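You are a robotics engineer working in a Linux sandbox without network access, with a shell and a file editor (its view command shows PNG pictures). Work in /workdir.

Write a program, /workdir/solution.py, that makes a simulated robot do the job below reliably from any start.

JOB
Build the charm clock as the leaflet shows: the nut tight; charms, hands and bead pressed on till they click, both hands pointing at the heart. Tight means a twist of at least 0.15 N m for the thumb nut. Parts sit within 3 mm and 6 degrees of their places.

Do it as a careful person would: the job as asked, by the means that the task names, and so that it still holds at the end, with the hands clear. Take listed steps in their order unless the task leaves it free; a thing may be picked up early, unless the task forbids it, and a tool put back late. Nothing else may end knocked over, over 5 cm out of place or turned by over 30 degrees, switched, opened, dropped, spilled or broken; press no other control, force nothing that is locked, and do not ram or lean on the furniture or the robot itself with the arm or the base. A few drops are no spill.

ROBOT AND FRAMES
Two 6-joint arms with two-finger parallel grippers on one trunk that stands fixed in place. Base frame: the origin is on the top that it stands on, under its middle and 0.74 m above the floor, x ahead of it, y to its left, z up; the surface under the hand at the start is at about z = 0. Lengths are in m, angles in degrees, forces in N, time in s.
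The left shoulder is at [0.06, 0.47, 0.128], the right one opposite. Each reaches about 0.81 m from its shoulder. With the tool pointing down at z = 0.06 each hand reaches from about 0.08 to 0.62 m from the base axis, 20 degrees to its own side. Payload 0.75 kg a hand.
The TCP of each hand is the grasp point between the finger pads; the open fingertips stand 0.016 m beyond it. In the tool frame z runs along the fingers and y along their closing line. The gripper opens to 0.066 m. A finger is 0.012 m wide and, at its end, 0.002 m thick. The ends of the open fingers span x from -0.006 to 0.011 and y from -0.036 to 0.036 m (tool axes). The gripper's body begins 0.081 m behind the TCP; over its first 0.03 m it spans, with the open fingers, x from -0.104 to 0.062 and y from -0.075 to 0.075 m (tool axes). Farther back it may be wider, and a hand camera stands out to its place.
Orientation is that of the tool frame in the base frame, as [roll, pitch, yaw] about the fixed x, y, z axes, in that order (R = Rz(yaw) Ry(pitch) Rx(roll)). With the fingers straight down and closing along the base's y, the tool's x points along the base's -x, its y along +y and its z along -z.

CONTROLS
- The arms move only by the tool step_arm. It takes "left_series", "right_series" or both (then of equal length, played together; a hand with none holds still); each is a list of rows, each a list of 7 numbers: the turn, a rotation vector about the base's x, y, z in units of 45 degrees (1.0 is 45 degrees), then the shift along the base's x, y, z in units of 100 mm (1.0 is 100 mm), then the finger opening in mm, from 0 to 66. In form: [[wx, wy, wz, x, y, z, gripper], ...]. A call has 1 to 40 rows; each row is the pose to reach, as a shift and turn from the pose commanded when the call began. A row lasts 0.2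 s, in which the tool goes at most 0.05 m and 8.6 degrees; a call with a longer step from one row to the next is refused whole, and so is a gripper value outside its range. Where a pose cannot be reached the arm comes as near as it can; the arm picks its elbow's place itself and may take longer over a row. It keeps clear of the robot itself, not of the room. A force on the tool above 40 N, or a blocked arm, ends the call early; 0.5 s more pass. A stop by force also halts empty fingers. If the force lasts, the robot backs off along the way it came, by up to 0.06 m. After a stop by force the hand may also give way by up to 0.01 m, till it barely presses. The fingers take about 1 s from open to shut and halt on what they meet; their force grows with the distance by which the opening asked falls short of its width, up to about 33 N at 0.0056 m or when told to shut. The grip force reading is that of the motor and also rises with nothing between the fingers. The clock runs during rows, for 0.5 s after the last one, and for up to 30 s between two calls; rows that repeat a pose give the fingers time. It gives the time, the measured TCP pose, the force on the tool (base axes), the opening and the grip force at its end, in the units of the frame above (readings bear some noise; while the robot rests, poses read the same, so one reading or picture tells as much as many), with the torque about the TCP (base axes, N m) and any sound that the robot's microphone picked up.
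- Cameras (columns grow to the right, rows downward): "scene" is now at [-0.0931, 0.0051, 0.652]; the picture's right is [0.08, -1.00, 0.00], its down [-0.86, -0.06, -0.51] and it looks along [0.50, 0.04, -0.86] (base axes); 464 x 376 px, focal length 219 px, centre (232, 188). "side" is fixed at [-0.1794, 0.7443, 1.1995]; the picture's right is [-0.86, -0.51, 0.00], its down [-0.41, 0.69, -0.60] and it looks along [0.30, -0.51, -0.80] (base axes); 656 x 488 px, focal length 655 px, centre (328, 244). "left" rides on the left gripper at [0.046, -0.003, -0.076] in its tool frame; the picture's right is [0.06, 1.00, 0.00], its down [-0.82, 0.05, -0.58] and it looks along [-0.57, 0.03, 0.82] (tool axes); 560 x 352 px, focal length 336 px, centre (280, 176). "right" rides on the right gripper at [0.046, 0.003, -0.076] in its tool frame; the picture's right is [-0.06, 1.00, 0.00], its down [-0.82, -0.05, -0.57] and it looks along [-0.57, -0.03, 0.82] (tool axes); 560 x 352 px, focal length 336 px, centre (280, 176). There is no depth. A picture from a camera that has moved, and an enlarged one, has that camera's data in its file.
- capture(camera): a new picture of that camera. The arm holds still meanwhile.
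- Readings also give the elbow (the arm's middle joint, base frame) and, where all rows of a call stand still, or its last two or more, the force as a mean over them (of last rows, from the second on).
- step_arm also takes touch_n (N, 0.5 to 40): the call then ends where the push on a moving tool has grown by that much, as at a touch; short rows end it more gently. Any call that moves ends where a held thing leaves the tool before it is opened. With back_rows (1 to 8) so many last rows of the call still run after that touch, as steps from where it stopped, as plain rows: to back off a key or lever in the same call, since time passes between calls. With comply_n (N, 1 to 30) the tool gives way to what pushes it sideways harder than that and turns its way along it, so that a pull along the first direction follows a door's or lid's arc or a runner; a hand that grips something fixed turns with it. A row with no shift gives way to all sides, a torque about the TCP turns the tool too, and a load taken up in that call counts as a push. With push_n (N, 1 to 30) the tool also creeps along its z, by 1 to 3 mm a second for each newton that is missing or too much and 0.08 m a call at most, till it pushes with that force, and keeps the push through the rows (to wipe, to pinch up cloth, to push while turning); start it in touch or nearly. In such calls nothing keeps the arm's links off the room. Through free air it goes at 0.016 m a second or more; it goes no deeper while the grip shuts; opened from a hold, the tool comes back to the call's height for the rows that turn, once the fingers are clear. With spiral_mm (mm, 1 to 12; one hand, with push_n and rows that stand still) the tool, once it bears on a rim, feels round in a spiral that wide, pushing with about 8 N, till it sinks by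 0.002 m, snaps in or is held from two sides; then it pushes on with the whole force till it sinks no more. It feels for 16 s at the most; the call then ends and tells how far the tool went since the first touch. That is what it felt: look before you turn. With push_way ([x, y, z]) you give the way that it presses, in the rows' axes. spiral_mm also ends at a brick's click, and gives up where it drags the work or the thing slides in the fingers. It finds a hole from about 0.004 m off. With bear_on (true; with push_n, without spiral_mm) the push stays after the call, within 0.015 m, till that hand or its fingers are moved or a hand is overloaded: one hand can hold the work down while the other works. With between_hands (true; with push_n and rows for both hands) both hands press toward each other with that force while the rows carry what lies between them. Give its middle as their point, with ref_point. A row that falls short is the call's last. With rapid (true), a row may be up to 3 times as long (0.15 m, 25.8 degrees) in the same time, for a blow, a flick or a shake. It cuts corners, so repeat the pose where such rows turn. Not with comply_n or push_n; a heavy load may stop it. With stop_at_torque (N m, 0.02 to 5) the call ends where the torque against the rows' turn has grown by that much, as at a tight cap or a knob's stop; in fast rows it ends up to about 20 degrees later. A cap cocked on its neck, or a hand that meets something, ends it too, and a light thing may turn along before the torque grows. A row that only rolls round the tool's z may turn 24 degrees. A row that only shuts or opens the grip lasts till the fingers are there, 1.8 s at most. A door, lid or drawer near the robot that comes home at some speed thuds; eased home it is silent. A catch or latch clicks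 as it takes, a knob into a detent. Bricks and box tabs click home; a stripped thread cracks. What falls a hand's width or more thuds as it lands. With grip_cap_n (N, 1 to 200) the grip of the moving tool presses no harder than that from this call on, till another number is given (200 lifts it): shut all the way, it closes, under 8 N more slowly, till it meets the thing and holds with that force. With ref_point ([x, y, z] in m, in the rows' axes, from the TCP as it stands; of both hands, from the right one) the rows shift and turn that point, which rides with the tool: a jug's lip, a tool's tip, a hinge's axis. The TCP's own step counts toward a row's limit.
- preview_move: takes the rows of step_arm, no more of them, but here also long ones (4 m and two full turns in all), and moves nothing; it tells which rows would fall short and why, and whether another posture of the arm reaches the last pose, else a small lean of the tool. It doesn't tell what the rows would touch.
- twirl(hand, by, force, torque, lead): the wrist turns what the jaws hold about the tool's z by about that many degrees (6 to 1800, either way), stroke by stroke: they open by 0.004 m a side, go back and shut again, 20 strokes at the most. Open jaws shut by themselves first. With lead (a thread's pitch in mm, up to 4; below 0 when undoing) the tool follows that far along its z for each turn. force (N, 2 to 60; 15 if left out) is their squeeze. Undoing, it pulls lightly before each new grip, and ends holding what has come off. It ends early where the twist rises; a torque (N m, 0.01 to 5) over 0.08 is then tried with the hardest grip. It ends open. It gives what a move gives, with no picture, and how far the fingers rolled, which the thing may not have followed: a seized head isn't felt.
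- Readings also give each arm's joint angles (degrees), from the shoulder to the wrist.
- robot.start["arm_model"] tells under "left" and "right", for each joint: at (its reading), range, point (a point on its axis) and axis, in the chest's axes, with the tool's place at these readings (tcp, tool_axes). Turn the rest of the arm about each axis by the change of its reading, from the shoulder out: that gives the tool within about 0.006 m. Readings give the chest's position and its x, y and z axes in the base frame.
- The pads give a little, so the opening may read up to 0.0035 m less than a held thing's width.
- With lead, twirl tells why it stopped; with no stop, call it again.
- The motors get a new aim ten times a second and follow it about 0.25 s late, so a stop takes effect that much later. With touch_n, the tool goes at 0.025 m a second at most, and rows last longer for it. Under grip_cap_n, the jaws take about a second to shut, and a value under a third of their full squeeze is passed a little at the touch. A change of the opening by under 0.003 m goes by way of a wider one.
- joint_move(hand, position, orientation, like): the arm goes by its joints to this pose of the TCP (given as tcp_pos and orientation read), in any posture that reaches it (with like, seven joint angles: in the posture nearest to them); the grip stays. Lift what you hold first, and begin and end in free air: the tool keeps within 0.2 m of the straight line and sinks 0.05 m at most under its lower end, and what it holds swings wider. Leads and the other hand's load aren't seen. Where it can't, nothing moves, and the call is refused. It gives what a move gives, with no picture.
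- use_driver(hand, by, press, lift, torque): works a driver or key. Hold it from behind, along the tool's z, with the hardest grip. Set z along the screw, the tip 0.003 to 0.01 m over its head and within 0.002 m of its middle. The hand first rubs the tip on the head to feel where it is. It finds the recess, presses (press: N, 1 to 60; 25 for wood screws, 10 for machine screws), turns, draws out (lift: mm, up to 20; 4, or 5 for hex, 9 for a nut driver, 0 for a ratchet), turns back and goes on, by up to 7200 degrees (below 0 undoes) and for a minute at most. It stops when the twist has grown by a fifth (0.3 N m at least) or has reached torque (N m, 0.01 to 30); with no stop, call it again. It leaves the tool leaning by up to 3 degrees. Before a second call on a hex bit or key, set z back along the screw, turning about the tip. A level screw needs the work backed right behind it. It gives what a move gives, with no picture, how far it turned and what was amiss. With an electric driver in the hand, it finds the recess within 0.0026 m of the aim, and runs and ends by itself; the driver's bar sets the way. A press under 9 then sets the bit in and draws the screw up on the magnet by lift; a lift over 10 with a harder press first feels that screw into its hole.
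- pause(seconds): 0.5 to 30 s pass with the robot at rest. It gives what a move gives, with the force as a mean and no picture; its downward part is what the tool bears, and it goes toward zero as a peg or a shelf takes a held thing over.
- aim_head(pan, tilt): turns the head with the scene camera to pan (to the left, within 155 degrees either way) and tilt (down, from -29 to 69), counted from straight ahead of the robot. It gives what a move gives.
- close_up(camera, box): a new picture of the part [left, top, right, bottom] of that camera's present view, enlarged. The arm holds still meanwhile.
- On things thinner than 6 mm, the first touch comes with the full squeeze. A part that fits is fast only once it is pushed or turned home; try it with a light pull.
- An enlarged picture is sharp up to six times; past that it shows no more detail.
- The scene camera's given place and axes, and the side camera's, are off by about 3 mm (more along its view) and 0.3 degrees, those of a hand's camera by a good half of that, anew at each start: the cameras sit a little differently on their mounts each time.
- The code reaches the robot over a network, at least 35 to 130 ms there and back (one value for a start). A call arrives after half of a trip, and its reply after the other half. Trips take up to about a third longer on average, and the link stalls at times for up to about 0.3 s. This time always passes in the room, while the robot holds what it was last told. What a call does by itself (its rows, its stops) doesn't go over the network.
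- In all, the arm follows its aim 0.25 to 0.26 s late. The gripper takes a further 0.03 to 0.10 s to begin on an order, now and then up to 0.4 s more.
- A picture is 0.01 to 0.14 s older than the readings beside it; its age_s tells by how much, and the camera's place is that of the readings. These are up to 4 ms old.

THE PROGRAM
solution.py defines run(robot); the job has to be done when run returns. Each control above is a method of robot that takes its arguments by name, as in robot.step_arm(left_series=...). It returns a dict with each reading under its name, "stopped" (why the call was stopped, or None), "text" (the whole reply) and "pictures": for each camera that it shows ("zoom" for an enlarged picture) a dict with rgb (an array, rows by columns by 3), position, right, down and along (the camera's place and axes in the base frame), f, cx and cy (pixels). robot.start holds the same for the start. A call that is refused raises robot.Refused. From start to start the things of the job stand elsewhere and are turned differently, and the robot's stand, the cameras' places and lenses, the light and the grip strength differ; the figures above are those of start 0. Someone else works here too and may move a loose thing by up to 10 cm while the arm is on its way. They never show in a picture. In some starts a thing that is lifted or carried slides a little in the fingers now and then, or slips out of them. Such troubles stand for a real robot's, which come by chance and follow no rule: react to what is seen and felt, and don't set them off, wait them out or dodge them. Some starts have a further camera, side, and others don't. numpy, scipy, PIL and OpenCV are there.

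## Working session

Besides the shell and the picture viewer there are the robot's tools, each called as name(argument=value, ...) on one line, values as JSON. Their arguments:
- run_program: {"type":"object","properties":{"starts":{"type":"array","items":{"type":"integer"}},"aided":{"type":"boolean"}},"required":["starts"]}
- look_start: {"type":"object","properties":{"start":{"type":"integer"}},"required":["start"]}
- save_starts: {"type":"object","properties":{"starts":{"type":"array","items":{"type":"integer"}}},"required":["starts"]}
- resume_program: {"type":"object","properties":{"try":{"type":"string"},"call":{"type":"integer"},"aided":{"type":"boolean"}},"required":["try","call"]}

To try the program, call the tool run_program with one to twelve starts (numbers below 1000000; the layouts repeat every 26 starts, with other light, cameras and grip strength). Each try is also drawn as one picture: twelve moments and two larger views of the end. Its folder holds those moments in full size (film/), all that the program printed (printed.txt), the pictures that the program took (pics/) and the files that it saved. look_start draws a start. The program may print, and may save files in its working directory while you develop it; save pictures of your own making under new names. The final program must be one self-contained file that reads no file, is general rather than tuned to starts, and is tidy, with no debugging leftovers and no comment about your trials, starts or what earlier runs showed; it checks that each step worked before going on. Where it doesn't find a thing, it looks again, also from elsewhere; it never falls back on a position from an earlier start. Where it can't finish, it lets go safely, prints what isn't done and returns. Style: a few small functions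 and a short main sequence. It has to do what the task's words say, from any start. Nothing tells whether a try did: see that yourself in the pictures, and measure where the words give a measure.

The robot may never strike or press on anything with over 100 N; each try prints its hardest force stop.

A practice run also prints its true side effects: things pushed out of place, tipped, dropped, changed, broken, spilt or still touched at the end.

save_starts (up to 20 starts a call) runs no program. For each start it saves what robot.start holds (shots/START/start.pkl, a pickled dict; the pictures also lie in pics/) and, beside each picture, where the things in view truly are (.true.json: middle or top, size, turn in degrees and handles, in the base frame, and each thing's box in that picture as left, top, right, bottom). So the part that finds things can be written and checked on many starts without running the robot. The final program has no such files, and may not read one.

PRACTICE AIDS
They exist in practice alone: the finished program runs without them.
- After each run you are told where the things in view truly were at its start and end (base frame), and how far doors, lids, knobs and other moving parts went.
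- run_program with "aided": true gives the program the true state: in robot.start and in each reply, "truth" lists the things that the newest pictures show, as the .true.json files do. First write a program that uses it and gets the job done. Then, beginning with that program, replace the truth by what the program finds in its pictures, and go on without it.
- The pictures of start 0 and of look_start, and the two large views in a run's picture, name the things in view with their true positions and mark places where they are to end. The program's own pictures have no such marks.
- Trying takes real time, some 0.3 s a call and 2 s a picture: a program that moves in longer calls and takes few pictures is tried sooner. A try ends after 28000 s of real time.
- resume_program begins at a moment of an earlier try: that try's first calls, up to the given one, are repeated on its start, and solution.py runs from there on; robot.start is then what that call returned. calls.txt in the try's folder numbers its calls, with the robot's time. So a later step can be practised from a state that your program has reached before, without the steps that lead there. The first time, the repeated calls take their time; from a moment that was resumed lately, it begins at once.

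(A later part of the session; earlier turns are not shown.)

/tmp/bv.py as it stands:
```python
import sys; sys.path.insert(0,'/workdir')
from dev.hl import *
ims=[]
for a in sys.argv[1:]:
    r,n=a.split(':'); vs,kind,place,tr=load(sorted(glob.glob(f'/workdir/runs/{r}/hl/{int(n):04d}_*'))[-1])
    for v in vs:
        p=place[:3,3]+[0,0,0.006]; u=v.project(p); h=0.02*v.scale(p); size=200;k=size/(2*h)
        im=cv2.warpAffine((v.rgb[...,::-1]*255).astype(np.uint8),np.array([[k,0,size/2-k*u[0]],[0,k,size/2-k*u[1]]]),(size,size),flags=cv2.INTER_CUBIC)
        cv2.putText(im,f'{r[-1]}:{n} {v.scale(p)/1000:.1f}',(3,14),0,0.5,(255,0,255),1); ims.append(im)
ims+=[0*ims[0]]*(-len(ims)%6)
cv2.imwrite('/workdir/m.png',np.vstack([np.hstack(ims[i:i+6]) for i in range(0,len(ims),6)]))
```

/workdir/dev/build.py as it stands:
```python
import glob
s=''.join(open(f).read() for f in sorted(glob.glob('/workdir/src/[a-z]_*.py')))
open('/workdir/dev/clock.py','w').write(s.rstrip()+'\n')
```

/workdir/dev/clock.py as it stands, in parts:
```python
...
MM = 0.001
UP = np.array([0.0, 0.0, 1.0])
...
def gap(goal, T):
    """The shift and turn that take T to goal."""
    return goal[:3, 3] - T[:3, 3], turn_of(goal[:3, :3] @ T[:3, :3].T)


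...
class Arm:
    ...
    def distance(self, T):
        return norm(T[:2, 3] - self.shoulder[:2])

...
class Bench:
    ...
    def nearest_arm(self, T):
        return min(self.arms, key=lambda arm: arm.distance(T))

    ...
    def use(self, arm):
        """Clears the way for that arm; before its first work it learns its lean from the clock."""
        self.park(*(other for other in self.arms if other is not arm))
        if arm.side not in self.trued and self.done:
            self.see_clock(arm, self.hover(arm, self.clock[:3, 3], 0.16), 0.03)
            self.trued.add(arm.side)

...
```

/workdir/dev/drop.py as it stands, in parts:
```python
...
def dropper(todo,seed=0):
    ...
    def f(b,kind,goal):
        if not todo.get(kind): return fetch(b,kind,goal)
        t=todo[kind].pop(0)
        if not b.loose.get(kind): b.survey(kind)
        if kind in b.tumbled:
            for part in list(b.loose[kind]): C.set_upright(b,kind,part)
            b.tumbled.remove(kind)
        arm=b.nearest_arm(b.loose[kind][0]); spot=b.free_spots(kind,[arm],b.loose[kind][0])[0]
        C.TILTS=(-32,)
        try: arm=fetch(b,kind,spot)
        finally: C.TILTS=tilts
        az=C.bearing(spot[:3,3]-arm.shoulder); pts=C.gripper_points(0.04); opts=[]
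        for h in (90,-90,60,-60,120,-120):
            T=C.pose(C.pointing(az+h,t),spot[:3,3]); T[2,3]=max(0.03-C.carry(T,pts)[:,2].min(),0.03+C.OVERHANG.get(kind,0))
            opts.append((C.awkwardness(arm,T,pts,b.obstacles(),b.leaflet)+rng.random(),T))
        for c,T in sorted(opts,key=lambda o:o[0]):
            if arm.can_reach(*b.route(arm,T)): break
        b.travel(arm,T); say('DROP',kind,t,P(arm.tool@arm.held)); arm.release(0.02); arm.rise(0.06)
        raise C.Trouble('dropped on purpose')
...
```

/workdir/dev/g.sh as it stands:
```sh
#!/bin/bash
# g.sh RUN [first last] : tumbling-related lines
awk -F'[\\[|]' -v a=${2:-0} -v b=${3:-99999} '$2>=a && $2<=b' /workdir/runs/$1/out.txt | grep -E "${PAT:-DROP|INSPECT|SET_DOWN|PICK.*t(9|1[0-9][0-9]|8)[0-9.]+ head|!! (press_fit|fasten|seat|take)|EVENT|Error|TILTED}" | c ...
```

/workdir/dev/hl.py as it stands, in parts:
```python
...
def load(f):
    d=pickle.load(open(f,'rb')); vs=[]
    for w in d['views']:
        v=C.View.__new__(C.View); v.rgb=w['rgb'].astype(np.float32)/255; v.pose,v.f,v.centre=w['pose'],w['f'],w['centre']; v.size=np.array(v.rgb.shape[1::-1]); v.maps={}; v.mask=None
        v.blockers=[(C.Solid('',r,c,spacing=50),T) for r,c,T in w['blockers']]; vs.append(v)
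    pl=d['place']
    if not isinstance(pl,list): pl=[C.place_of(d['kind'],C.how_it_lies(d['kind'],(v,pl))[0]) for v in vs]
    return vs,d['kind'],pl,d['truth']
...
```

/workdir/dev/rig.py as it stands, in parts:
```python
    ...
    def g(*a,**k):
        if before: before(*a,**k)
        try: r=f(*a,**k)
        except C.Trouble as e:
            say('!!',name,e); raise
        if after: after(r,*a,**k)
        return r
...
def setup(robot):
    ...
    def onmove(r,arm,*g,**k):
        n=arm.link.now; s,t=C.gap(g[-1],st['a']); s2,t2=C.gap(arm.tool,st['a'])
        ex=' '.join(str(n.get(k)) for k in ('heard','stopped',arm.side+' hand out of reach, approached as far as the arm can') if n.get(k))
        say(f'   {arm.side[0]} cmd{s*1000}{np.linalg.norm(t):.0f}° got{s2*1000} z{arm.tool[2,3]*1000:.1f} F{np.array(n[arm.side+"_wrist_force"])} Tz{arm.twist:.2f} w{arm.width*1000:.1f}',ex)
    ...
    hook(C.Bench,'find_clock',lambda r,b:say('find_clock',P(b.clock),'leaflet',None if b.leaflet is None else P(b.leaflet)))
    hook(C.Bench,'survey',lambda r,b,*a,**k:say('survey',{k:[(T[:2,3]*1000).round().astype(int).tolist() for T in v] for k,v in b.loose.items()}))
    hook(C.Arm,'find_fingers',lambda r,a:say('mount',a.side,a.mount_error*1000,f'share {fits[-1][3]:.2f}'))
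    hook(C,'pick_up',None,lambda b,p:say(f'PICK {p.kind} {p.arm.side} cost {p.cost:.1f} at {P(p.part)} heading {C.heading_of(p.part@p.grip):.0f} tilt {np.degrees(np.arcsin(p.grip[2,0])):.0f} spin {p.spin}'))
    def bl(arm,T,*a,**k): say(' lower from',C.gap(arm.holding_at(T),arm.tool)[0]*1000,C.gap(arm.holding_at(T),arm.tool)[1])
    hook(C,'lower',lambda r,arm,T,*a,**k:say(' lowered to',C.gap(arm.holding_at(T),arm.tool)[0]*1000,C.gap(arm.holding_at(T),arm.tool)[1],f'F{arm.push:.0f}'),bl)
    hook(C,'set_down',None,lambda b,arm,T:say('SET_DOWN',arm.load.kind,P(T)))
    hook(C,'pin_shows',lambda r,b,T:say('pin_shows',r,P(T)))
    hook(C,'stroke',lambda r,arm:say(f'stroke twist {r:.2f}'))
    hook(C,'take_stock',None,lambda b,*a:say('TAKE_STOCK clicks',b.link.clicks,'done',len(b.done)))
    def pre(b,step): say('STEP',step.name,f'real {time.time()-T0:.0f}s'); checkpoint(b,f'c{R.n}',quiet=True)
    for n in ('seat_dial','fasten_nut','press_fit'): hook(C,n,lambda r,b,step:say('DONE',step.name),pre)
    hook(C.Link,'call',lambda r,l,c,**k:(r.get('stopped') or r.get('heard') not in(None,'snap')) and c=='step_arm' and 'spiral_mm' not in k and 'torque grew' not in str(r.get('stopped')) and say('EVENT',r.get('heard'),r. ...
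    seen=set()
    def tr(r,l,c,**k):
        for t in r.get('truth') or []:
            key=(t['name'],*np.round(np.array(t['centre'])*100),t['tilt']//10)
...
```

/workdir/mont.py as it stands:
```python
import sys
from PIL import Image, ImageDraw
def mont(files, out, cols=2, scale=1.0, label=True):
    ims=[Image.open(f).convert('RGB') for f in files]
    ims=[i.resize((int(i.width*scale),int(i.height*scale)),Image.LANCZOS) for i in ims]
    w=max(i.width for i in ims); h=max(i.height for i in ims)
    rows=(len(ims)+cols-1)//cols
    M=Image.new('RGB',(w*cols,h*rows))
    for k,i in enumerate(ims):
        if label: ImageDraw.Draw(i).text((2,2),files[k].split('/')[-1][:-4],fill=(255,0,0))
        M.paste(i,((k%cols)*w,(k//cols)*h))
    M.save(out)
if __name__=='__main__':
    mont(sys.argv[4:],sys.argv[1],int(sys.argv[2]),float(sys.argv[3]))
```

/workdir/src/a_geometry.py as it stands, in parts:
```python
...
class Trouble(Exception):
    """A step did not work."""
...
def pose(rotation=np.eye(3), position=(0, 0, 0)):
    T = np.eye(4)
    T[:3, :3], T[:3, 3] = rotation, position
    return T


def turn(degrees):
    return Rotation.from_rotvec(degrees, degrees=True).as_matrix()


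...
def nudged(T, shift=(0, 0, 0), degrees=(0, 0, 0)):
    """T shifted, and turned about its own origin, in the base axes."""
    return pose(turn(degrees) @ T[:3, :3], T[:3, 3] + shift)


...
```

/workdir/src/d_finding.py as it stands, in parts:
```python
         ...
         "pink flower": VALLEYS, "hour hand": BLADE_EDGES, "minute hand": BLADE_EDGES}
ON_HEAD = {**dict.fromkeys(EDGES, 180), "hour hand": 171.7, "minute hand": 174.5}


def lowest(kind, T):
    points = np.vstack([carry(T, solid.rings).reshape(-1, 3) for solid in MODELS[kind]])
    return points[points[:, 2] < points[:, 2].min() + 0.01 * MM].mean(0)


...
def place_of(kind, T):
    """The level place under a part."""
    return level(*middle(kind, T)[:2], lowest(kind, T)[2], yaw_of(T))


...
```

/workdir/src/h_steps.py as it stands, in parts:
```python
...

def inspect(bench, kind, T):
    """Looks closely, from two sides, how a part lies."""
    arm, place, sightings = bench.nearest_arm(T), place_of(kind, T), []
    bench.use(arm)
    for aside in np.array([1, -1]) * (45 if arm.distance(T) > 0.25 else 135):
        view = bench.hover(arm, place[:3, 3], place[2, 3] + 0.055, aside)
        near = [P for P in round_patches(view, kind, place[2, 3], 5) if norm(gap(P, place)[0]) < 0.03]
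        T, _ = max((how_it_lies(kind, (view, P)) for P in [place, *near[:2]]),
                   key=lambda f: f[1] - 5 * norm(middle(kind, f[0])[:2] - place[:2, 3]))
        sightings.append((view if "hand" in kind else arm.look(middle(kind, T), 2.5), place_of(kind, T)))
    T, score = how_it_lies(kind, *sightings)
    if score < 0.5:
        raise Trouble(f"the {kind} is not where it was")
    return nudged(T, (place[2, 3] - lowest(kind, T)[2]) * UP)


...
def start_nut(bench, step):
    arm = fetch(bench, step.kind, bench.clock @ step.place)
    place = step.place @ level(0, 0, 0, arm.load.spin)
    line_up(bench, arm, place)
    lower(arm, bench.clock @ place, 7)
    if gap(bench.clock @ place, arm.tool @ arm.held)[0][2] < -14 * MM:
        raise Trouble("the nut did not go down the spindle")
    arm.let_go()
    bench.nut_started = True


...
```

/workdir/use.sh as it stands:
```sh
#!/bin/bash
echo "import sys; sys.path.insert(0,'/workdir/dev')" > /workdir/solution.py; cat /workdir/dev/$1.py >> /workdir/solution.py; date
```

```bash
cd /workdir && python3 - <<'E'
from dev.ed import *
sub('dev/rig.py','''        n=arm.link.now; s,t=C.gap(g[-1]''','''        if not g: return
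        n=arm.link.now; s,t=C.gap(g[-1]''')
E
for r in 0 3 8 9; do echo == $r; PAT="DROP|INSPECT|SET_DOWN|PICK|!!|EVENT|lies|lowered" dev/g.sh 042_start$r 40 345 | cut -c1-140; done; PAT="stroke" dev/g.sh 042_start0 | tr '\n' ' ' | sed 's/stroke twist//g' | cut -c1-900
```

```text
== 0
[49|39s]  lowered to [-1.3  1.2 -0.9] [1.2 0.8 1.4] F14
[70|49s] PICK nut left cost 10.2 at [113.0 131.1   0.0] y-1.9 t0.0 heading 13 tilt 32 spin 15
[83|74s] DROP nut 90 [189.6 183.3  93.3] y-130.8 t122.0
[85|77s] !! fasten_nut dropped on purpose
[104|94s]  lies 0.89 [167.5 167.6   2.4] y3.8 t1.8
[104|94s] INSPECT nut [167.5 167.6   0.4] y3.8 t1.8 [('thumb nut', 85.0, 180)]
[108|94s] PICK nut left cost 10.2 at [167.5 167.6   0.4] y3.8 t0.0 heading -161 tilt 32 spin 15
[110|100s] !! sight the nut is not where it was
[110|100s] !! pick_up the nut is not where it was
[110|100s] !! fasten_nut the nut is not where it was
[129|120s]  lies 0.87 [168.0 167.3   1.8] y-9.7 t1.2
[129|120s] INSPECT nut [168.0 167.3   0.2] y-9.7 t1.2 [('thumb nut', 85.0, 180)]
[131|120s] PICK nut left cost 4.6 at [168.0 167.3   0.2] y-9.7 t0.0 heading 50 tilt 0 spin 0
[158|148s]  lowered to [-0.7  0.5  1.3] [ 0.1  0.4 -0.7] F8
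[169|159s] !! fasten_nut the nut is not between the fingers
[186|178s] !! fasten_nut the nut is not between the fingers
[202|195s] !! fasten_nut the nut is not between the fingers
== 3
[58|38s] PICK nut left cost 10.2 at [108.1 171.4   0.0] y9.8 t0.0 heading -5 tilt 32 spin 30
[76|70s] DROP nut 90 [205.5 163.8  99.1] y2.0 t122.6
[78|72s] !! fasten_nut dropped on purpose
[97|95s]  lies 0.83 [174.0 157.6   3.9] y26.7 t1.6
[97|95s] INSPECT nut [174.0 157.6   0.3] y26.7 t1.6 [('thumb nut', 52.0, 0)]
[101|95s] PICK nut left cost 10.8 at [174.0 157.6   0.3] y26.7 t0.0 heading -228 tilt 32 spin 60
[103|102s] !! sight the nut is not where it was
[103|102s] !! pick_up the nut is not where it was
[103|102s] !! fasten_nut the nut is not where it was
[123|128s]  lies 0.81 [173.4 157.9   4.7] y0.6 t1.4
[123|128s] INSPECT nut [173.4 157.9   0.3] y0.6 t1.4 [('thumb nut', 52.0, 0)]
[125|128s] PICK nut left cost 4.0 at [173.4 157.9   0.3] y0.6 t0.0 heading -59 tilt 0 spin 0
[154|154s]  lowered to [ 0.4  0.3 -5.3] [-0.3  0.1  0.1] F10
[267|279s] PICK hour hand left cost 14.3 at [160.5 177.2   0.0] y79.7 t0.0 heading -140 tilt 32 spin 0
[272|294s] !! sight the hour hand is not where it was
[272|294s] !! pick_up the hour hand is not where it was
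[272|294s] !! press_fit the hour hand is not where it was
[289|325s]  lies 0.90 [165.0 181.1   0.5] y81.7 t2.3
[289|325s] INSPECT hour hand [165.0 181.1   0.0] y81.7 t2.3 [('hour hand', -11.0, 0)]
[293|325s] PICK hour hand left cost 17.0 at [165.0 181.1   0.0] y81.7 t0.0 heading -118 tilt 32 spin 0
[304|342s] DROP hour hand 80 [340.3  59.4  77.5] y-159.6 t112.3
[306|345s] !! press_fit dropped on purpose
[323|378s]  lies 0.82 [357.3  82.7  11.9] y-170.5 t168.6
[323|378s] INSPECT hour hand [357.3  82.7  11.3] y-170.5 t168.6 [('hour hand', -82.0, 171)]
[325|378s] PICK hour hand left cost 15.2 at [357.3  82.7  11.3] y-170.5 t168.6 heading -170 tilt 28 spin 0
[340|396s] SET_DOWN hour hand [450.0 349.4  10.1] y-90.0 t171.7
== 8
[41|34s]  lowered to [-0.3  0.9 -0.3] [0.3 0.1 0.4] F13
[62|42s] PICK nut left cost 10.2 at [205.0  66.7   0.0] y6.5 t0.0 heading -83 tilt 32 spin 0
[80|71s] DROP nut 90 [128.1  96.6  99.9] y-75.9 t123.3
[81|72s] EVENT thud None
[82|73s] !! fasten_nut dropped on purpose
[101|96s]  lies 0.90 [107.1  94.2   0.7] y12.4 t0.4
[101|96s] INSPECT nut [107.1  94.2   0.1] y12.4 t0.4 [('thumb nut', 121.0, 0)]
[111|96s] PICK nut left cost 10.3 at [107.1  94.2   0.1] y12.4 t0.0 heading -78 tilt 32 spin 15
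[129|120s] DROP nut 70 [162.9  86.8  68.2] y-42.7 t103.0
[131|123s] !! fasten_nut dropped on purpose
[150|144s]  lies 0.80 [182.9  80.2  13.4] y56.2 t91.8
[150|144s] INSPECT nut [182.9  80.2  11.9] y56.2 t91.8 [('thumb nut', 134.0, 90)]
[152|144s] PICK nut left cost 0.3 at [182.9  80.2  11.9] y56.2 t91.8 heading -130 tilt -65 spin 0
[165|160s] SET_DOWN nut [300.0 326.9   4.9] y-90.0 t25.0
[175|172s]  lowered to [-0.6  0.1 -1.6] [ 0.9  0.5 -1.1] F7
== 9
[52|44s]  lowered to [-0.1  1.4 -0.6] [ 0.6  0.3 -0.1] F11
[72|51s] PICK nut left cost 10.2 at [507.5  81.0   0.0] y15.2 t0.0 heading -270 tilt 32 spin 15
[76|68s] !! sight the nut is not where it was
[76|68s] !! pick_up the nut is not where it was
[76|68s] !! fasten_nut the nut is not where it was
[95|87s]  lies 0.88 [506.8  85.6   5.1] y-37.0 t1.2
[95|87s] INSPECT nut [506.8  85.6   0.2] y-37.0 t1.2 [('thumb nut', -152.0, 0)]
[99|87s] PICK nut left cost 10.5 at [506.8  85.6   0.2] y-37.0 t0.0 heading 68 tilt 32 spin 315
[101|94s] !! sight the nut is not where it was
[101|94s] !! pick_up the nut is not where it was
[101|94s] !! fasten_nut the nut is not where it was
[120|112s]  lies 0.91 [507.4  85.9   4.7] y4.6 t1.3
[120|112s] INSPECT nut [507.4  85.9   0.3] y4.6 t1.3 [('thumb nut', -152.0, 0)]
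[122|112s] PICK nut left cost 5.8 at [507.4  85.9   0.3] y4.6 t0.0 heading -40 tilt -10 spin 345
[148|139s]  lowered to [-0.3  0.4 -5.2] [0.4 0.6 0.2] F13
[262|274s] PICK hour hand left cost 10.4 at [211.3 139.6   0.0] y67.3 t0.0 heading -113 tilt 32 spin 0
[267|288s] !! sight the hour hand is not where it was
[267|288s] !! pick_up the hour hand is not where it was
[267|288s] !! press_fit the hour hand is not where it was
[284|319s]  lies 0.94 [198.5 206.5   1.2] y82.6 t1.4
[284|319s] INSPECT hour hand [198.5 206.5  -0.1] y82.6 t1.4 [('hour hand', -14.0, 0)]
[288|319s] PICK hour hand left cost 10.4 at [198.5 206.5  -0.1] y82.6 t0.0 heading -97 tilt 32 spin 0
[299|336s] DROP hour hand 80 [169.9 148.7  78.0] y-13.6 t111.9
[301|339s] !! press_fit dropped on purpose
[318|368s]  lies 0.90 [139.1 169.8  10.5] y-40.2 t172.7
[318|368s] INSPECT hour hand [139.1 169.8   9.9] y-40.2 t172.7 [('hour hand', 43.0, 171)]
[320|368s] PICK hour hand left cost 15.6 at [139.1 169.8   9.9] y-40.2 t172.7 heading -40 tilt -12 spin 0
[329|382s] SET_DOWN hour hand [250.6 100.3  10.1] y30.0 t171.7
[336|391s]  lowered to [ 0.4 -0.5 -3.6] [-0.4  0.4  0.2] F9
[226|223s]  0.00 [241|242s]  0.00 [255|260s]  0.00 [273|282s]  0.00 [295|306s]  0.14 [309|324s]  0.00 [322|342s]  0.00 [334|357s]  0.00 [346|374s]  0.00 [358|389s]  0.00 [370|406s]  0.00 [382|422s]  0.00 [405|452s]  0.00 [419|470s]  0.00 [431|486s]  0.00 [443|503s]  0.00 [456|520s]  0.00 [468|536s]  0.00 [480|553s]  0.00 [492|570s]  0.00 [504|586s]  0.00 [516|602s]  0.00 [528|618s]  0.00 [540|634s]  0.00 [557|660s]  0.00 [573|679s]  0.00 [583|694s]  0.00 [595|711s]  0.00 [607|728s]  0.00 [619|743s]  0.00 [631|760s]  0.00 [643|776s]  0.00 [656|796s]  0.00 [668|811s]  0.00 [680|828s]  0.00 [694|846s]  0.00 [717|875s]  0.00 [731|893s]  0.00 [741|908s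]  0.00 [753|924s]  0.00 [765|940s]  0.00 [777|956s]  0.00 [788|970s]  0.00 [800|987s]  0.00 [812|1003s]  0.00 [825|1020s]  0.00 [835|1035s]  0.00 [847|1052s]  0.00 [869|1081s]  0.00 [883|1100s]  0.00 [893|1116s]  0.00 [903|1130s]  0.00 [915|114
```

```bash
cd /workdir && sed -i 's/h=0.02\*v.scale(p); size=200/h=0.018*v.scale(p); size=260/; s/for v in vs:/for v,place in zip(vs,place):/' /tmp/bv.py && python3 /tmp/bv.py 042_start0:{104,129} 042_start3:{97,123} 042_start8:{101,150} 042_start9:{95,120} && cp m.png m1.png; python3 mont.py m2.png 3 0.55 runs/042_start0/ov/0110.jpg runs/042_start3/ov/0103.jpg runs/042_start9/ov/0076.jpg runs/042_start9/ov/0101.jpg runs/042_start3/ov/0272.jpg runs/042_start9/ov/0267.jpg; PAT=. dev/g.sh 042_start3 267 272;  PAT=. dev/g.sh 042_start9 262 267; PAT=. dev/g.sh 042_start9 72 76
```

```text
[267|279s] PICK hour hand left cost 14.3 at [160.5 177.2   0.0] y79.7 t0.0 heading -140 tilt 32 spin 0
[268|292s]    l cmd[-170.7 -289.6 -244.8]141° got[-170.2 -287.4 -240.4] z57.7 F[ 0.2 -0.9  0.8] Tz0.03 w30.3 
[269|292s]  sight hour hand [161.6 187.3 -10.6] y78.9 t1.4 d [  1.2  10.1 -10.6] share 0.00
[270|293s]    l cmd[ -3.7   5.3 -29.7]2° got[ -2.6   6.8 -30.4] z27.3 F[-0.1 -1.1  1.5] Tz0.00 w30.3 
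[271|294s]    l cmd[-1.1 -1.5 -2.4]0° got[-1.9  0.2 -2.4] z24.9 F[ 1.6 -0.2  1.7] Tz0.07 w30.3 
[272|294s] !! sight the hour hand is not where it was
[272|294s] !! pick_up the hour hand is not where it was
[272|294s] !! press_fit the hour hand is not where it was
[272|294s] TAKE_STOCK clicks 0 done 2
[262|274s] PICK hour hand left cost 10.4 at [211.3 139.6   0.0] y67.3 t0.0 heading -113 tilt 32 spin 0
[263|286s]    l cmd[-122.8 -332.0 -244.1]116° got[-123.2 -330.8 -240.5] z56.9 F[-0.3 -0.6  1.4] Tz0.05 w30.2 
[264|286s]  sight hour hand [202.6 137.7  -4.1] y72.0 t0.7 d [-8.6 -1.9 -4.1] share 0.54
[265|288s]    l cmd[ -9.6  -8.4 -22.9]5° got[ -9.1  -4.5 -24.9] z31.7 F[-1.0  3.7  0.1] Tz-0.06 w30.2 
[266|288s]    l cmd[-0.5 -3.8 -3.4]0° got[-0.9 -3.8 -3.9] z27.8 F[-1.5  3.2  1.4] Tz-0.03 w30.2 
[267|288s] !! sight the hour hand is not where it was
[267|288s] !! pick_up the hour hand is not where it was
[267|288s] !! press_fit the hour hand is not where it was
[267|288s] TAKE_STOCK clicks 0 done 2
[72|51s] PICK nut left cost 10.2 at [507.5  81.0   0.0] y15.2 t0.0 heading -270 tilt 32 spin 15
[73|61s]    l cmd[ -17.7 -472.0 -141.7]63° got[ -18.9 -466.1 -145.3] z156.4 F[-3.1  3.6 -1.4] Tz0.03 w65.8 
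[74|61s]  clock [337.5 -55.3   4.3] y0.7 t0.0 d [-0.8 -1.5  4.3] lean [4.5 3.5 0.0] share 0.99
[75|68s]    l cmd[ 195.2   86.1 -102.8]155° got[195.6  83.1 -96.6] z60.0 F[1.3 1.2 1.0] Tz-0.04 w37.0 
[76|68s] !! sight the nut is not where it was
[76|68s] !! pick_up the nut is not where it was
[76|68s] !! fasten_nut the nut is not where it was
[76|68s] TAKE_STOCK clicks 0 done 1
```

View /workdir/m1.png

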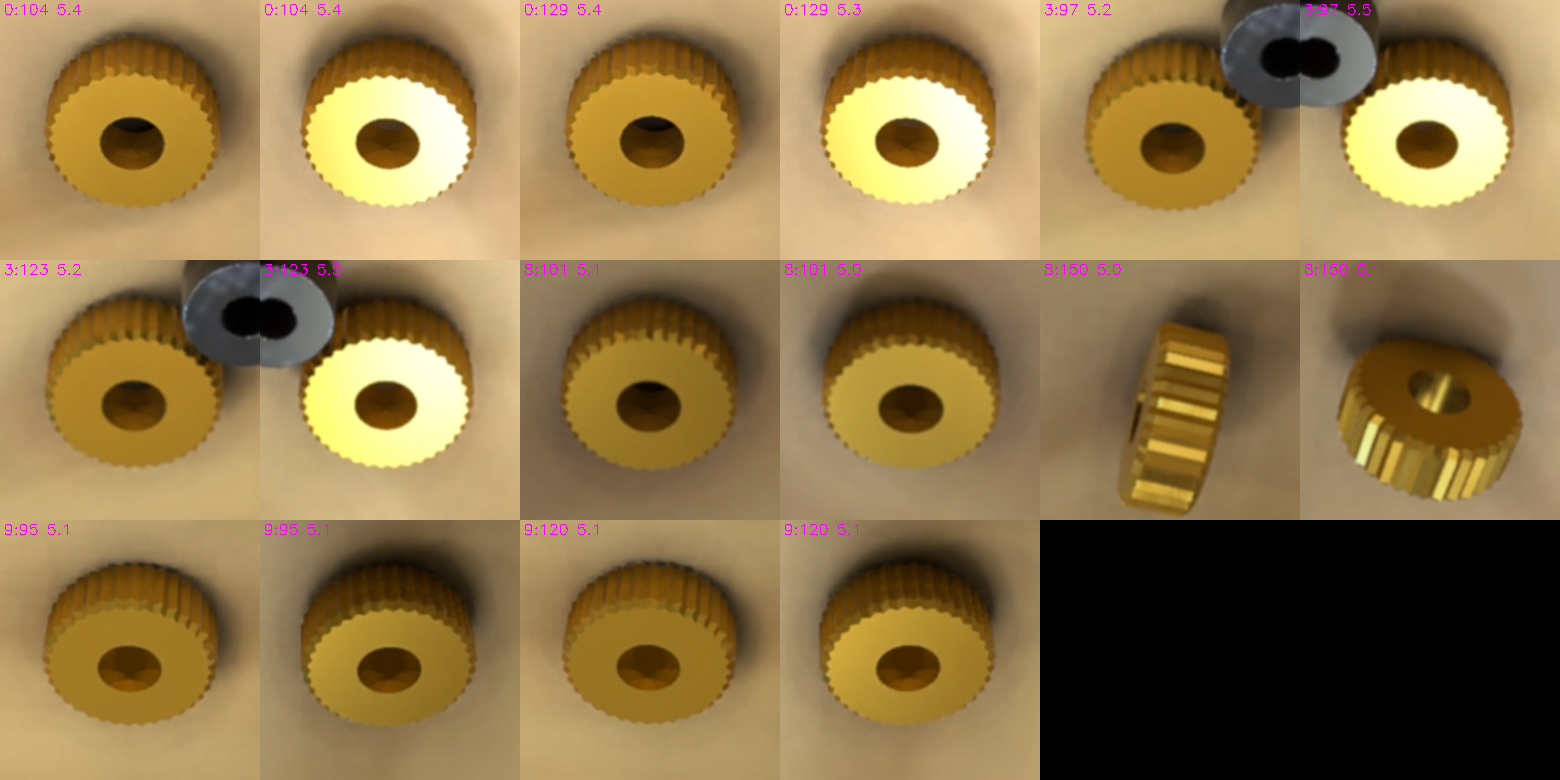

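View /workdir/m2.png

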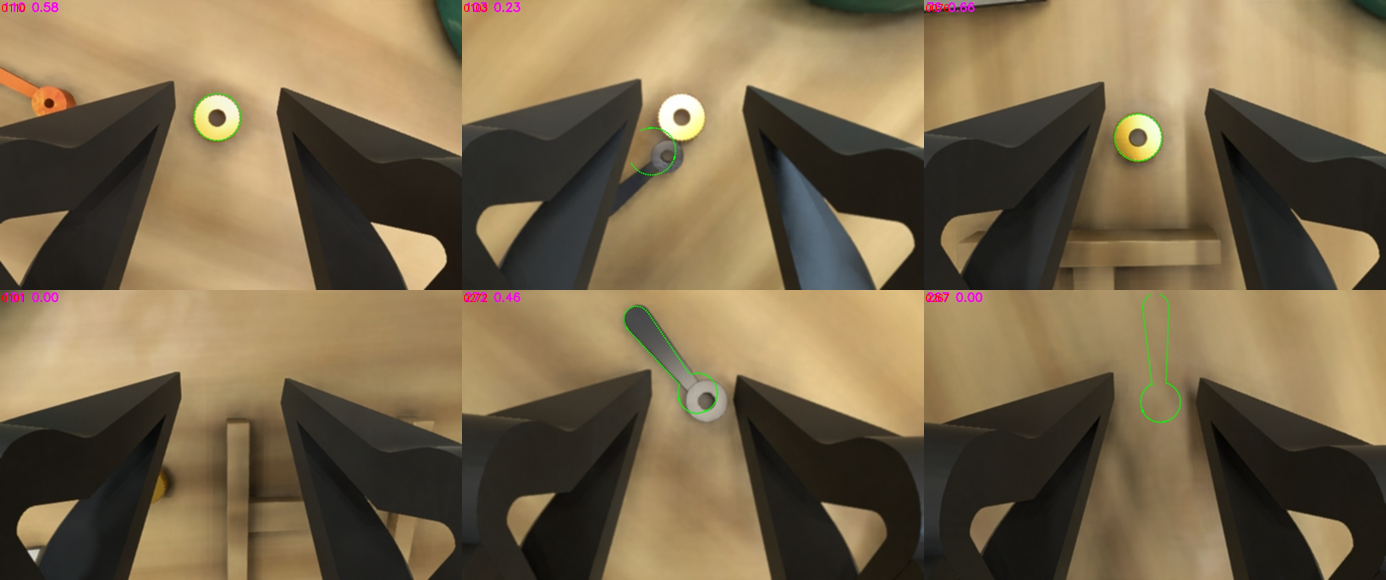

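```bash
cd /workdir && for d in runs/01[6-9]_* runs/02[78]_* runs/03[2-9]_*; do s=$(grep -hiE "slipped|turned between|lost|dropped" $d/printed.txt 2>/dev/null | cut -c1-45 | tr '\n' ';'); m=$(grep -hiE "not where" $d/printed.txt 2>/dev/null | cut -c1-22 | tr '\n' ';'); echo "${d:5} $s | $m"; done | awk 'NF>2' | cut -c1-200; PAT=. dev/g.sh 042_start9 99 101
```

```text
027_start104  | star at 9: the star is;star at 9: the star is;star at 9: the star is;star at 9: the star is;star at 9: the star is;star at 9: the star is;star at 9: the star is;star at 9: the star is;
027_start112  | heart at 12: the heart;heart at 12: the clock;
027_start122  | dial: the dial is not ;dial: the dial is not ;nut: the nut is not wh;blue flower at 10: the;
027_start55  | star at 3: the clock i;
028_start130 minute hand: the minute hand has turned betwe; | minute hand: the minut;
028_start131  | heart at 12: the heart;heart at 12: the heart;
028_start133  | star at 6: the star is;hour hand: the hour ha;
028_start135  | heart at 12: the heart;
028_start136 minute hand: the minute hand has turned betwe; | nut: the nut is not wh;
028_start140  | dial: the dial is not ;
032_start133  |     raise Trouble("the;clock.Trouble: the clo;
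032_start136  |     raise Trouble(f"th;clock.Trouble: the bea;
032_start140  |     raise Trouble(f"th;clock.Trouble: the bea;
033_start133  | minute hand: the clock;minute hand: the clock;minute hand: the clock;bead: the clock is not;bead: the clock is not;bead: the clock is not;bead: the clock is not;
033_start136  | minute hand: the clock;minute hand: the clock;minute hand: the clock;minute hand: the clock;
033_start140  | minute hand: the clock;minute hand: the clock;minute hand: the clock;bead: the clock is not;bead: the clock is not;bead: the clock is not;
035_start104  | hour hand: the hour ha;
035_start133  | minute hand: the minut;
036_start158  | hour hand: the hour ha;bead: the bead is not ;
036_start160  | star at 9: the star is;
036_start163 star at 3: the star slipped out;heart at 12: the heart slipped out;blue flower at 10: the blue flower has turned; | star at 9: the clock i;heart at 12: the clock;heart at 12: the clock;st
036_start165  | dial: the dial is not ;hour hand: the hour ha;
036_start169  | minute hand: the minut;
036_start172 heart at 12: the heart slipped out;heart at 12: the heart has turned between the;heart at 12: the heart slipped out; | heart at 12: the heart;
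036_start174 dial: the dial slipped out; | 
036_start175 blue flower at 7: the blue flower slipped out;hour hand: the hour hand slipped out;hour hand: the hour hand has turned between t; | heart at 12: the heart;hour hand: the hour ha;
[99|87s] PICK nut left cost 10.5 at [506.8  85.6   0.2] y-37.0 t0.0 heading 68 tilt 32 spin 315
[100|94s]    l cmd[ 17.6 -55.3   0.9]155° got[ -8.6 -29.3  50.0] z103.2 F[-11.3   8.0   3.4] Tz0.02 w36.5 row 18 (row 18: the arm is stretched; short 
[101|94s] !! sight the nut is not where it was
[101|94s] !! pick_up the nut is not where it was
[101|94s] !! fasten_nut the nut is not where it was
[101|94s] TAKE_STOCK clicks 0 done 1
```

```bash
cd /workdir && python3 - <<'E'
import glob,re
for d in sorted(glob.glob('runs/0[2-4]*')):
    try: L=open(d+'/out.txt').read().split('\n')
    except: continue
    on=False; o=[]; st=0
    for l in L:
        if 'STEP' in l: on='STEP nut' in l
        if on and 'lowered to' in l: o.append(re.findall(r'-?\d+\.\d',l.split('lowered to')[1])[2]+l.split()[-1])
        if on and 'stroke twist' in l: st+=1
    if o: print(d[5:],*o,'n',st,end=' | ')
E
echo; PAT=. dev/g.sh 042_start0 145 169 | cut -c1-130
```

```text
027_start104 -3.6F10 n 7 | 027_start112 -4.1F11 n 7 | 027_start122 -3.1F18 n 7 | 027_start55 -4.1F13 n 7 | 028_start130 -5.7F10 n 7 | 028_start131 -5.3F11 n 7 | 028_start133 -9.6F10 n 7 | 028_start135 -5.7F11 n 7 | 028_start136 -4.0F8 n 7 | 028_start140 -5.9F9 n 7 | 033_start133 -5.7F13 0.0F6 -1.6F2 -3.0F10 -1.0F11 -1.1F3 -14.9F11 -1.1F10 -3.0F14 -1.2F13 -4.1F12 -2.6F12 -16.2F8 -2.1F7 -16.2F9 -16.0F8 -16.0F7 -15.9F10 -16.2F10 -2.1F7 -4.7F8 1.4F12 -0.3F3 3.9F11 -0.5F8 1.4F13 -3.4F11 3.0F9 -5.8F10 n 7 | 033_start136 -9.1F11 -1.4F8 -1.7F8 -16.0F8 -0.3F14 -0.2F5 -14.4F8 -0.1F7 -14.3F9 0.9F13 -0.7F5 0.5F6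 -1.2F1 -0.2F16 n 7 | 033_start140 -5.9F13 0.6F11 -14.3F7 -0.6F2 -0.1F8 1.5F12 -0.2F10 -0.1F10 -0.4F4 1.4F16 -0.8F10 -0.4F3 1.3F9 -0.8F11 -15.1F8 -0.9F12 0.1F15 -0.3F7 -14.6F7 -0.6F10 -0.5F10 -0.9F3 -14.4F10 -0.6F12 -14.7F10 -1.1F3 0.9F7 2.7F7 0.3F3 1.5F8 -0.6F9 -0.3F4 1.0F10 -0.2F7 -0.2F5 0.1F12 -0.0F11 n 7 | 034_start104 -4.9F12 n 7 | 034_start55 -5.6F12 n 7 | 035_start104 -4.9F8 n 7 | 035_start133 -5.1F12 n 7 | 036_start157 -5.2F8 n 7 | 036_start158 -5.0F8 n 7 | 036_start160 -8.9F12 n 7 | 036_start163 -5.4F14 n 7 | 036_start164 -5.8F10 n 8 | 036_start165 -5.8F14 n 7 | 036_start169 -5.5F10 n 7 | 036_start172 -9.0F13 n 7 | 036_start174 -4.6F16 n 7 | 036_start175 -5.6F8 n 7 | 036_start178 -4.2F8 n 7 | 036_start180 -6.5F14 n 7 | 040_start0 -4.8F8 n 7 | 041_start3 1.5F7 -9.0F7 n 7 | 041_start8 -5.7F12 n 7 | 042_start0 1.3F8 n 60 | 042_start3 -5.3F10 n 7 | 042_start8 -1.6F7 n 0 | 042_start9 -5.2F13 n 7 | 
[145|139s]    l cmd[-0.5 -0.5 -3.5]0° got[ 0.3 -1.1 -0.7] z88.9 F[ 3.4 -6.0 -0.2] Tz0.02 w22.4 
[146|139s]    l cmd[-0.7  0.1 -3.5]0° got[-1.1  0.9 -5.3] z83.6 F[ 4.5 -5.9 -0.2] Tz-0.01 w22.4 
[147|140s]    l cmd[-0.0 -0.5 -3.5]0° got[-0.3 -0.4 -1.7] z81.9 F[ 3.0 -4.8  0.7] Tz0.03 w22.4 
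[148|141s]    l cmd[ 0.1 -0.2 -3.5]0° got[-0.4 -0.9 -2.5] z79.4 F[ 2.9 -4.3  0.3] Tz-0.02 w22.4 
[149|142s]    l cmd[ 0.4  0.3 -3.5]0° got[ 0.2 -0.9 -0.4] z79.0 F[ 2.0 -4.2  0.3] Tz0.02 w22.4 
[150|142s]    l cmd[ 0.3  0.9 -3.5]0° got[-0.2  0.9 -3.0] z76.0 F[ 2.4 -3.5  0.9] Tz-0.03 w21.3 
[151|143s]    l cmd[ 0.4  0.3 -3.5]0° got[ 0.1 -0.1 -2.7] z73.3 F[ 2.4 -3.5  0.7] Tz0.01 w21.3 
[152|144s]    l cmd[ 0.3  0.4 -3.5]0° got[-0.4  0.5 -3.4] z69.9 F[ 2.8 -3.1  2.0] Tz-0.04 w21.3 
[153|145s]    l cmd[ 0.6  0.1 -3.5]0° got[ 0.5 -0.1 -0.7] z69.2 F[-0.4 -0.9 -0.1] Tz0.00 w21.3 
[154|146s]    l cmd[ 0.3  0.1 -3.5]0° got[ 0.4 -0.6 -1.4] z67.8 F[ 1.7 -1.9  1.4] Tz0.03 w21.3 
[155|146s]    l cmd[ 0.0  0.5 -3.5]0° got[ 0.4  0.9 -5.2] z62.6 F[ 1.8 -3.7  0.5] Tz-0.01 w21.2 
[156|147s]    l cmd[-0.2 -0.0 -3.5]0° got[ 0.1  0.0 -0.8] z61.8 F[ 1.2 -0.7  1.7] Tz0.01 w21.2 
[157|148s]    l cmd[-0.3 -0.0 -3.5]0° got[ 0.2 -0.4 -1.5] z60.3 F[ 0.7 -1.7  1.4] Tz0.02 w21.2 
[158|148s]    l cmd[-0.4  0.2 -3.5]0° got[ 0.0 -0.2 -1.9] z58.4 F[0.6 0.0 7.6] Tz-0.03 w21.2 
[158|148s]  lowered to [-0.7  0.5  1.3] [ 0.1  0.4 -0.7] F8
[159|149s]    l cmd[0.0 0.0 3.0]0° got[ 0.0 -0.1  0.0] z58.4 F[ 1.9 -2.2  7.2] Tz0.00 w21.2 
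[160|150s]    l cmd[0.0 0.0 0.0]0° got[-0.9 -0.1 -0.1] z58.3 F[ 0.2 -0.7  0.3] Tz-0.01 w28.2 
[160|150s]  release roll 121.1
[161|151s]    l cmd[ 0.0  0.0 40.0]0° got[-0.8  1.1 25.8] z84.1 F[-0.6  0.6 -2.0] Tz-0.02 w28.2 
[162|153s]    l cmd[ 0.4 -1.8 13.1]1° got[-0.3 -2.5 13.2] z97.3 F[ 3.2 -6.8  0.3] Tz0.00 w46.3 
[163|154s]    twirl -41 roll 162.2 z98.2 Fz0.0 Tz0.01 w46.3  
[164|154s]  clock [331.8  10.5   1.7] y1.3 t0.0 d [ 0.1 -0.0 -0.5] lean [ 2.8 -0.7  0.0] share 0.99
[165|155s]    l cmd[  0.5  -0.0 -26.9]1° got[  1.5  -2.2 -16.1] z81.7 F[ 1.9 -2.6  0.2] Tz-0.02 w46.3 
[166|156s]    l cmd[ -1.0   2.1 -12.4]1° got[-1.6  1.6 -7.1] z74.6 F[-0.1  0.0  1.8] Tz0.03 w46.3 
[167|157s]    l cmd[ 0.6  0.5 -6.0]0° got[ 1.0  0.8 -5.6] z69.0 F[ 0.1 -0.3  1.0] Tz0.00 w46.3 
[168|157s]  clock [332.3  10.3   1.9] y1.5 t0.0 d [ 0.5 -0.3  0.2] lean [ 2.7 -0.6  0.0] share 1.00
[169|159s]    l cmd[0.0 0.0 0.0]0° got[ 0.1  0.5 -1.4] z67.2 F[ 0.1 -1.2  9.0] Tz-0.01 w4.6 
[169|159s] !! fasten_nut the nut is not between the fingers
[169|159s] TAKE_STOCK clicks 0 done 1
```

```bash
cd /workdir && cat > /tmp/e3.py <<'E'
import sys; sys.path.insert(0,'/workdir')
from dev.ed import *
sub('src/d_finding.py','''"minute hand": 174.5}
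''','''"minute hand": 174.5}
NUT_OVER = pose(turn([0, 180, 0]), 9 * MM * UP)  # The nut looks the same either way up.
''')
sub('src/h_steps.py','''def inspect(bench, kind, T):
    """Looks closely, from two sides, how a part lies."""
    arm, place, sightings = bench.nearest_arm(T), place_of(kind, T), []
    bench.use(arm)
    for aside in np.array([1, -1]) * (45 if arm.distance(T) > 0.25 else 135):''','''def inspect(bench, kind, part):
    """Looks closely, from two sides, how a part lies."""
    arm, place, sightings = bench.nearest_arm(part), place_of(kind, part), []
    bench.use(arm)
    for aside in np.array([1, -1]) * (45 if arm.distance(part) > 0.25 else 135):''')
sub('src/h_steps.py','''    return nudged(T, (place[2, 3] - lowest(kind, T)[2]) * UP)
''','''    if kind == "nut" and T[:3, 2] @ part[:3, 2] < -0.3:
        T = T @ NUT_OVER
    return nudged(T, (place[2, 3] - lowest(kind, T)[2]) * UP)
''')
sub('src/h_steps.py','''    if gap(bench.clock @ place, arm.tool @ arm.held)[0][2] < -14 * MM:
        raise Trouble("the nut did not go down the spindle")
''','''    above_seat = gap(arm.tool @ arm.held, bench.clock @ place)[0][2]
    if above_seat > 14 * MM:
        raise Trouble("the nut did not go down the spindle")
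    if above_seat < 1.5 * MM:
        arm.held, arm.load.part = arm.held @ NUT_OVER, arm.load.part @ NUT_OVER
        raise Trouble("the nut met no thread and has to be turned over")
''')
E
python3 /tmp/e3.py && python3 dev/build.py && sed -i 's/C.TILTS=(-32,)/C.TILTS=(-28,)/' dev/drop.py && ./use.sh t8
```

```text
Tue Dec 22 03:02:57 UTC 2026
```

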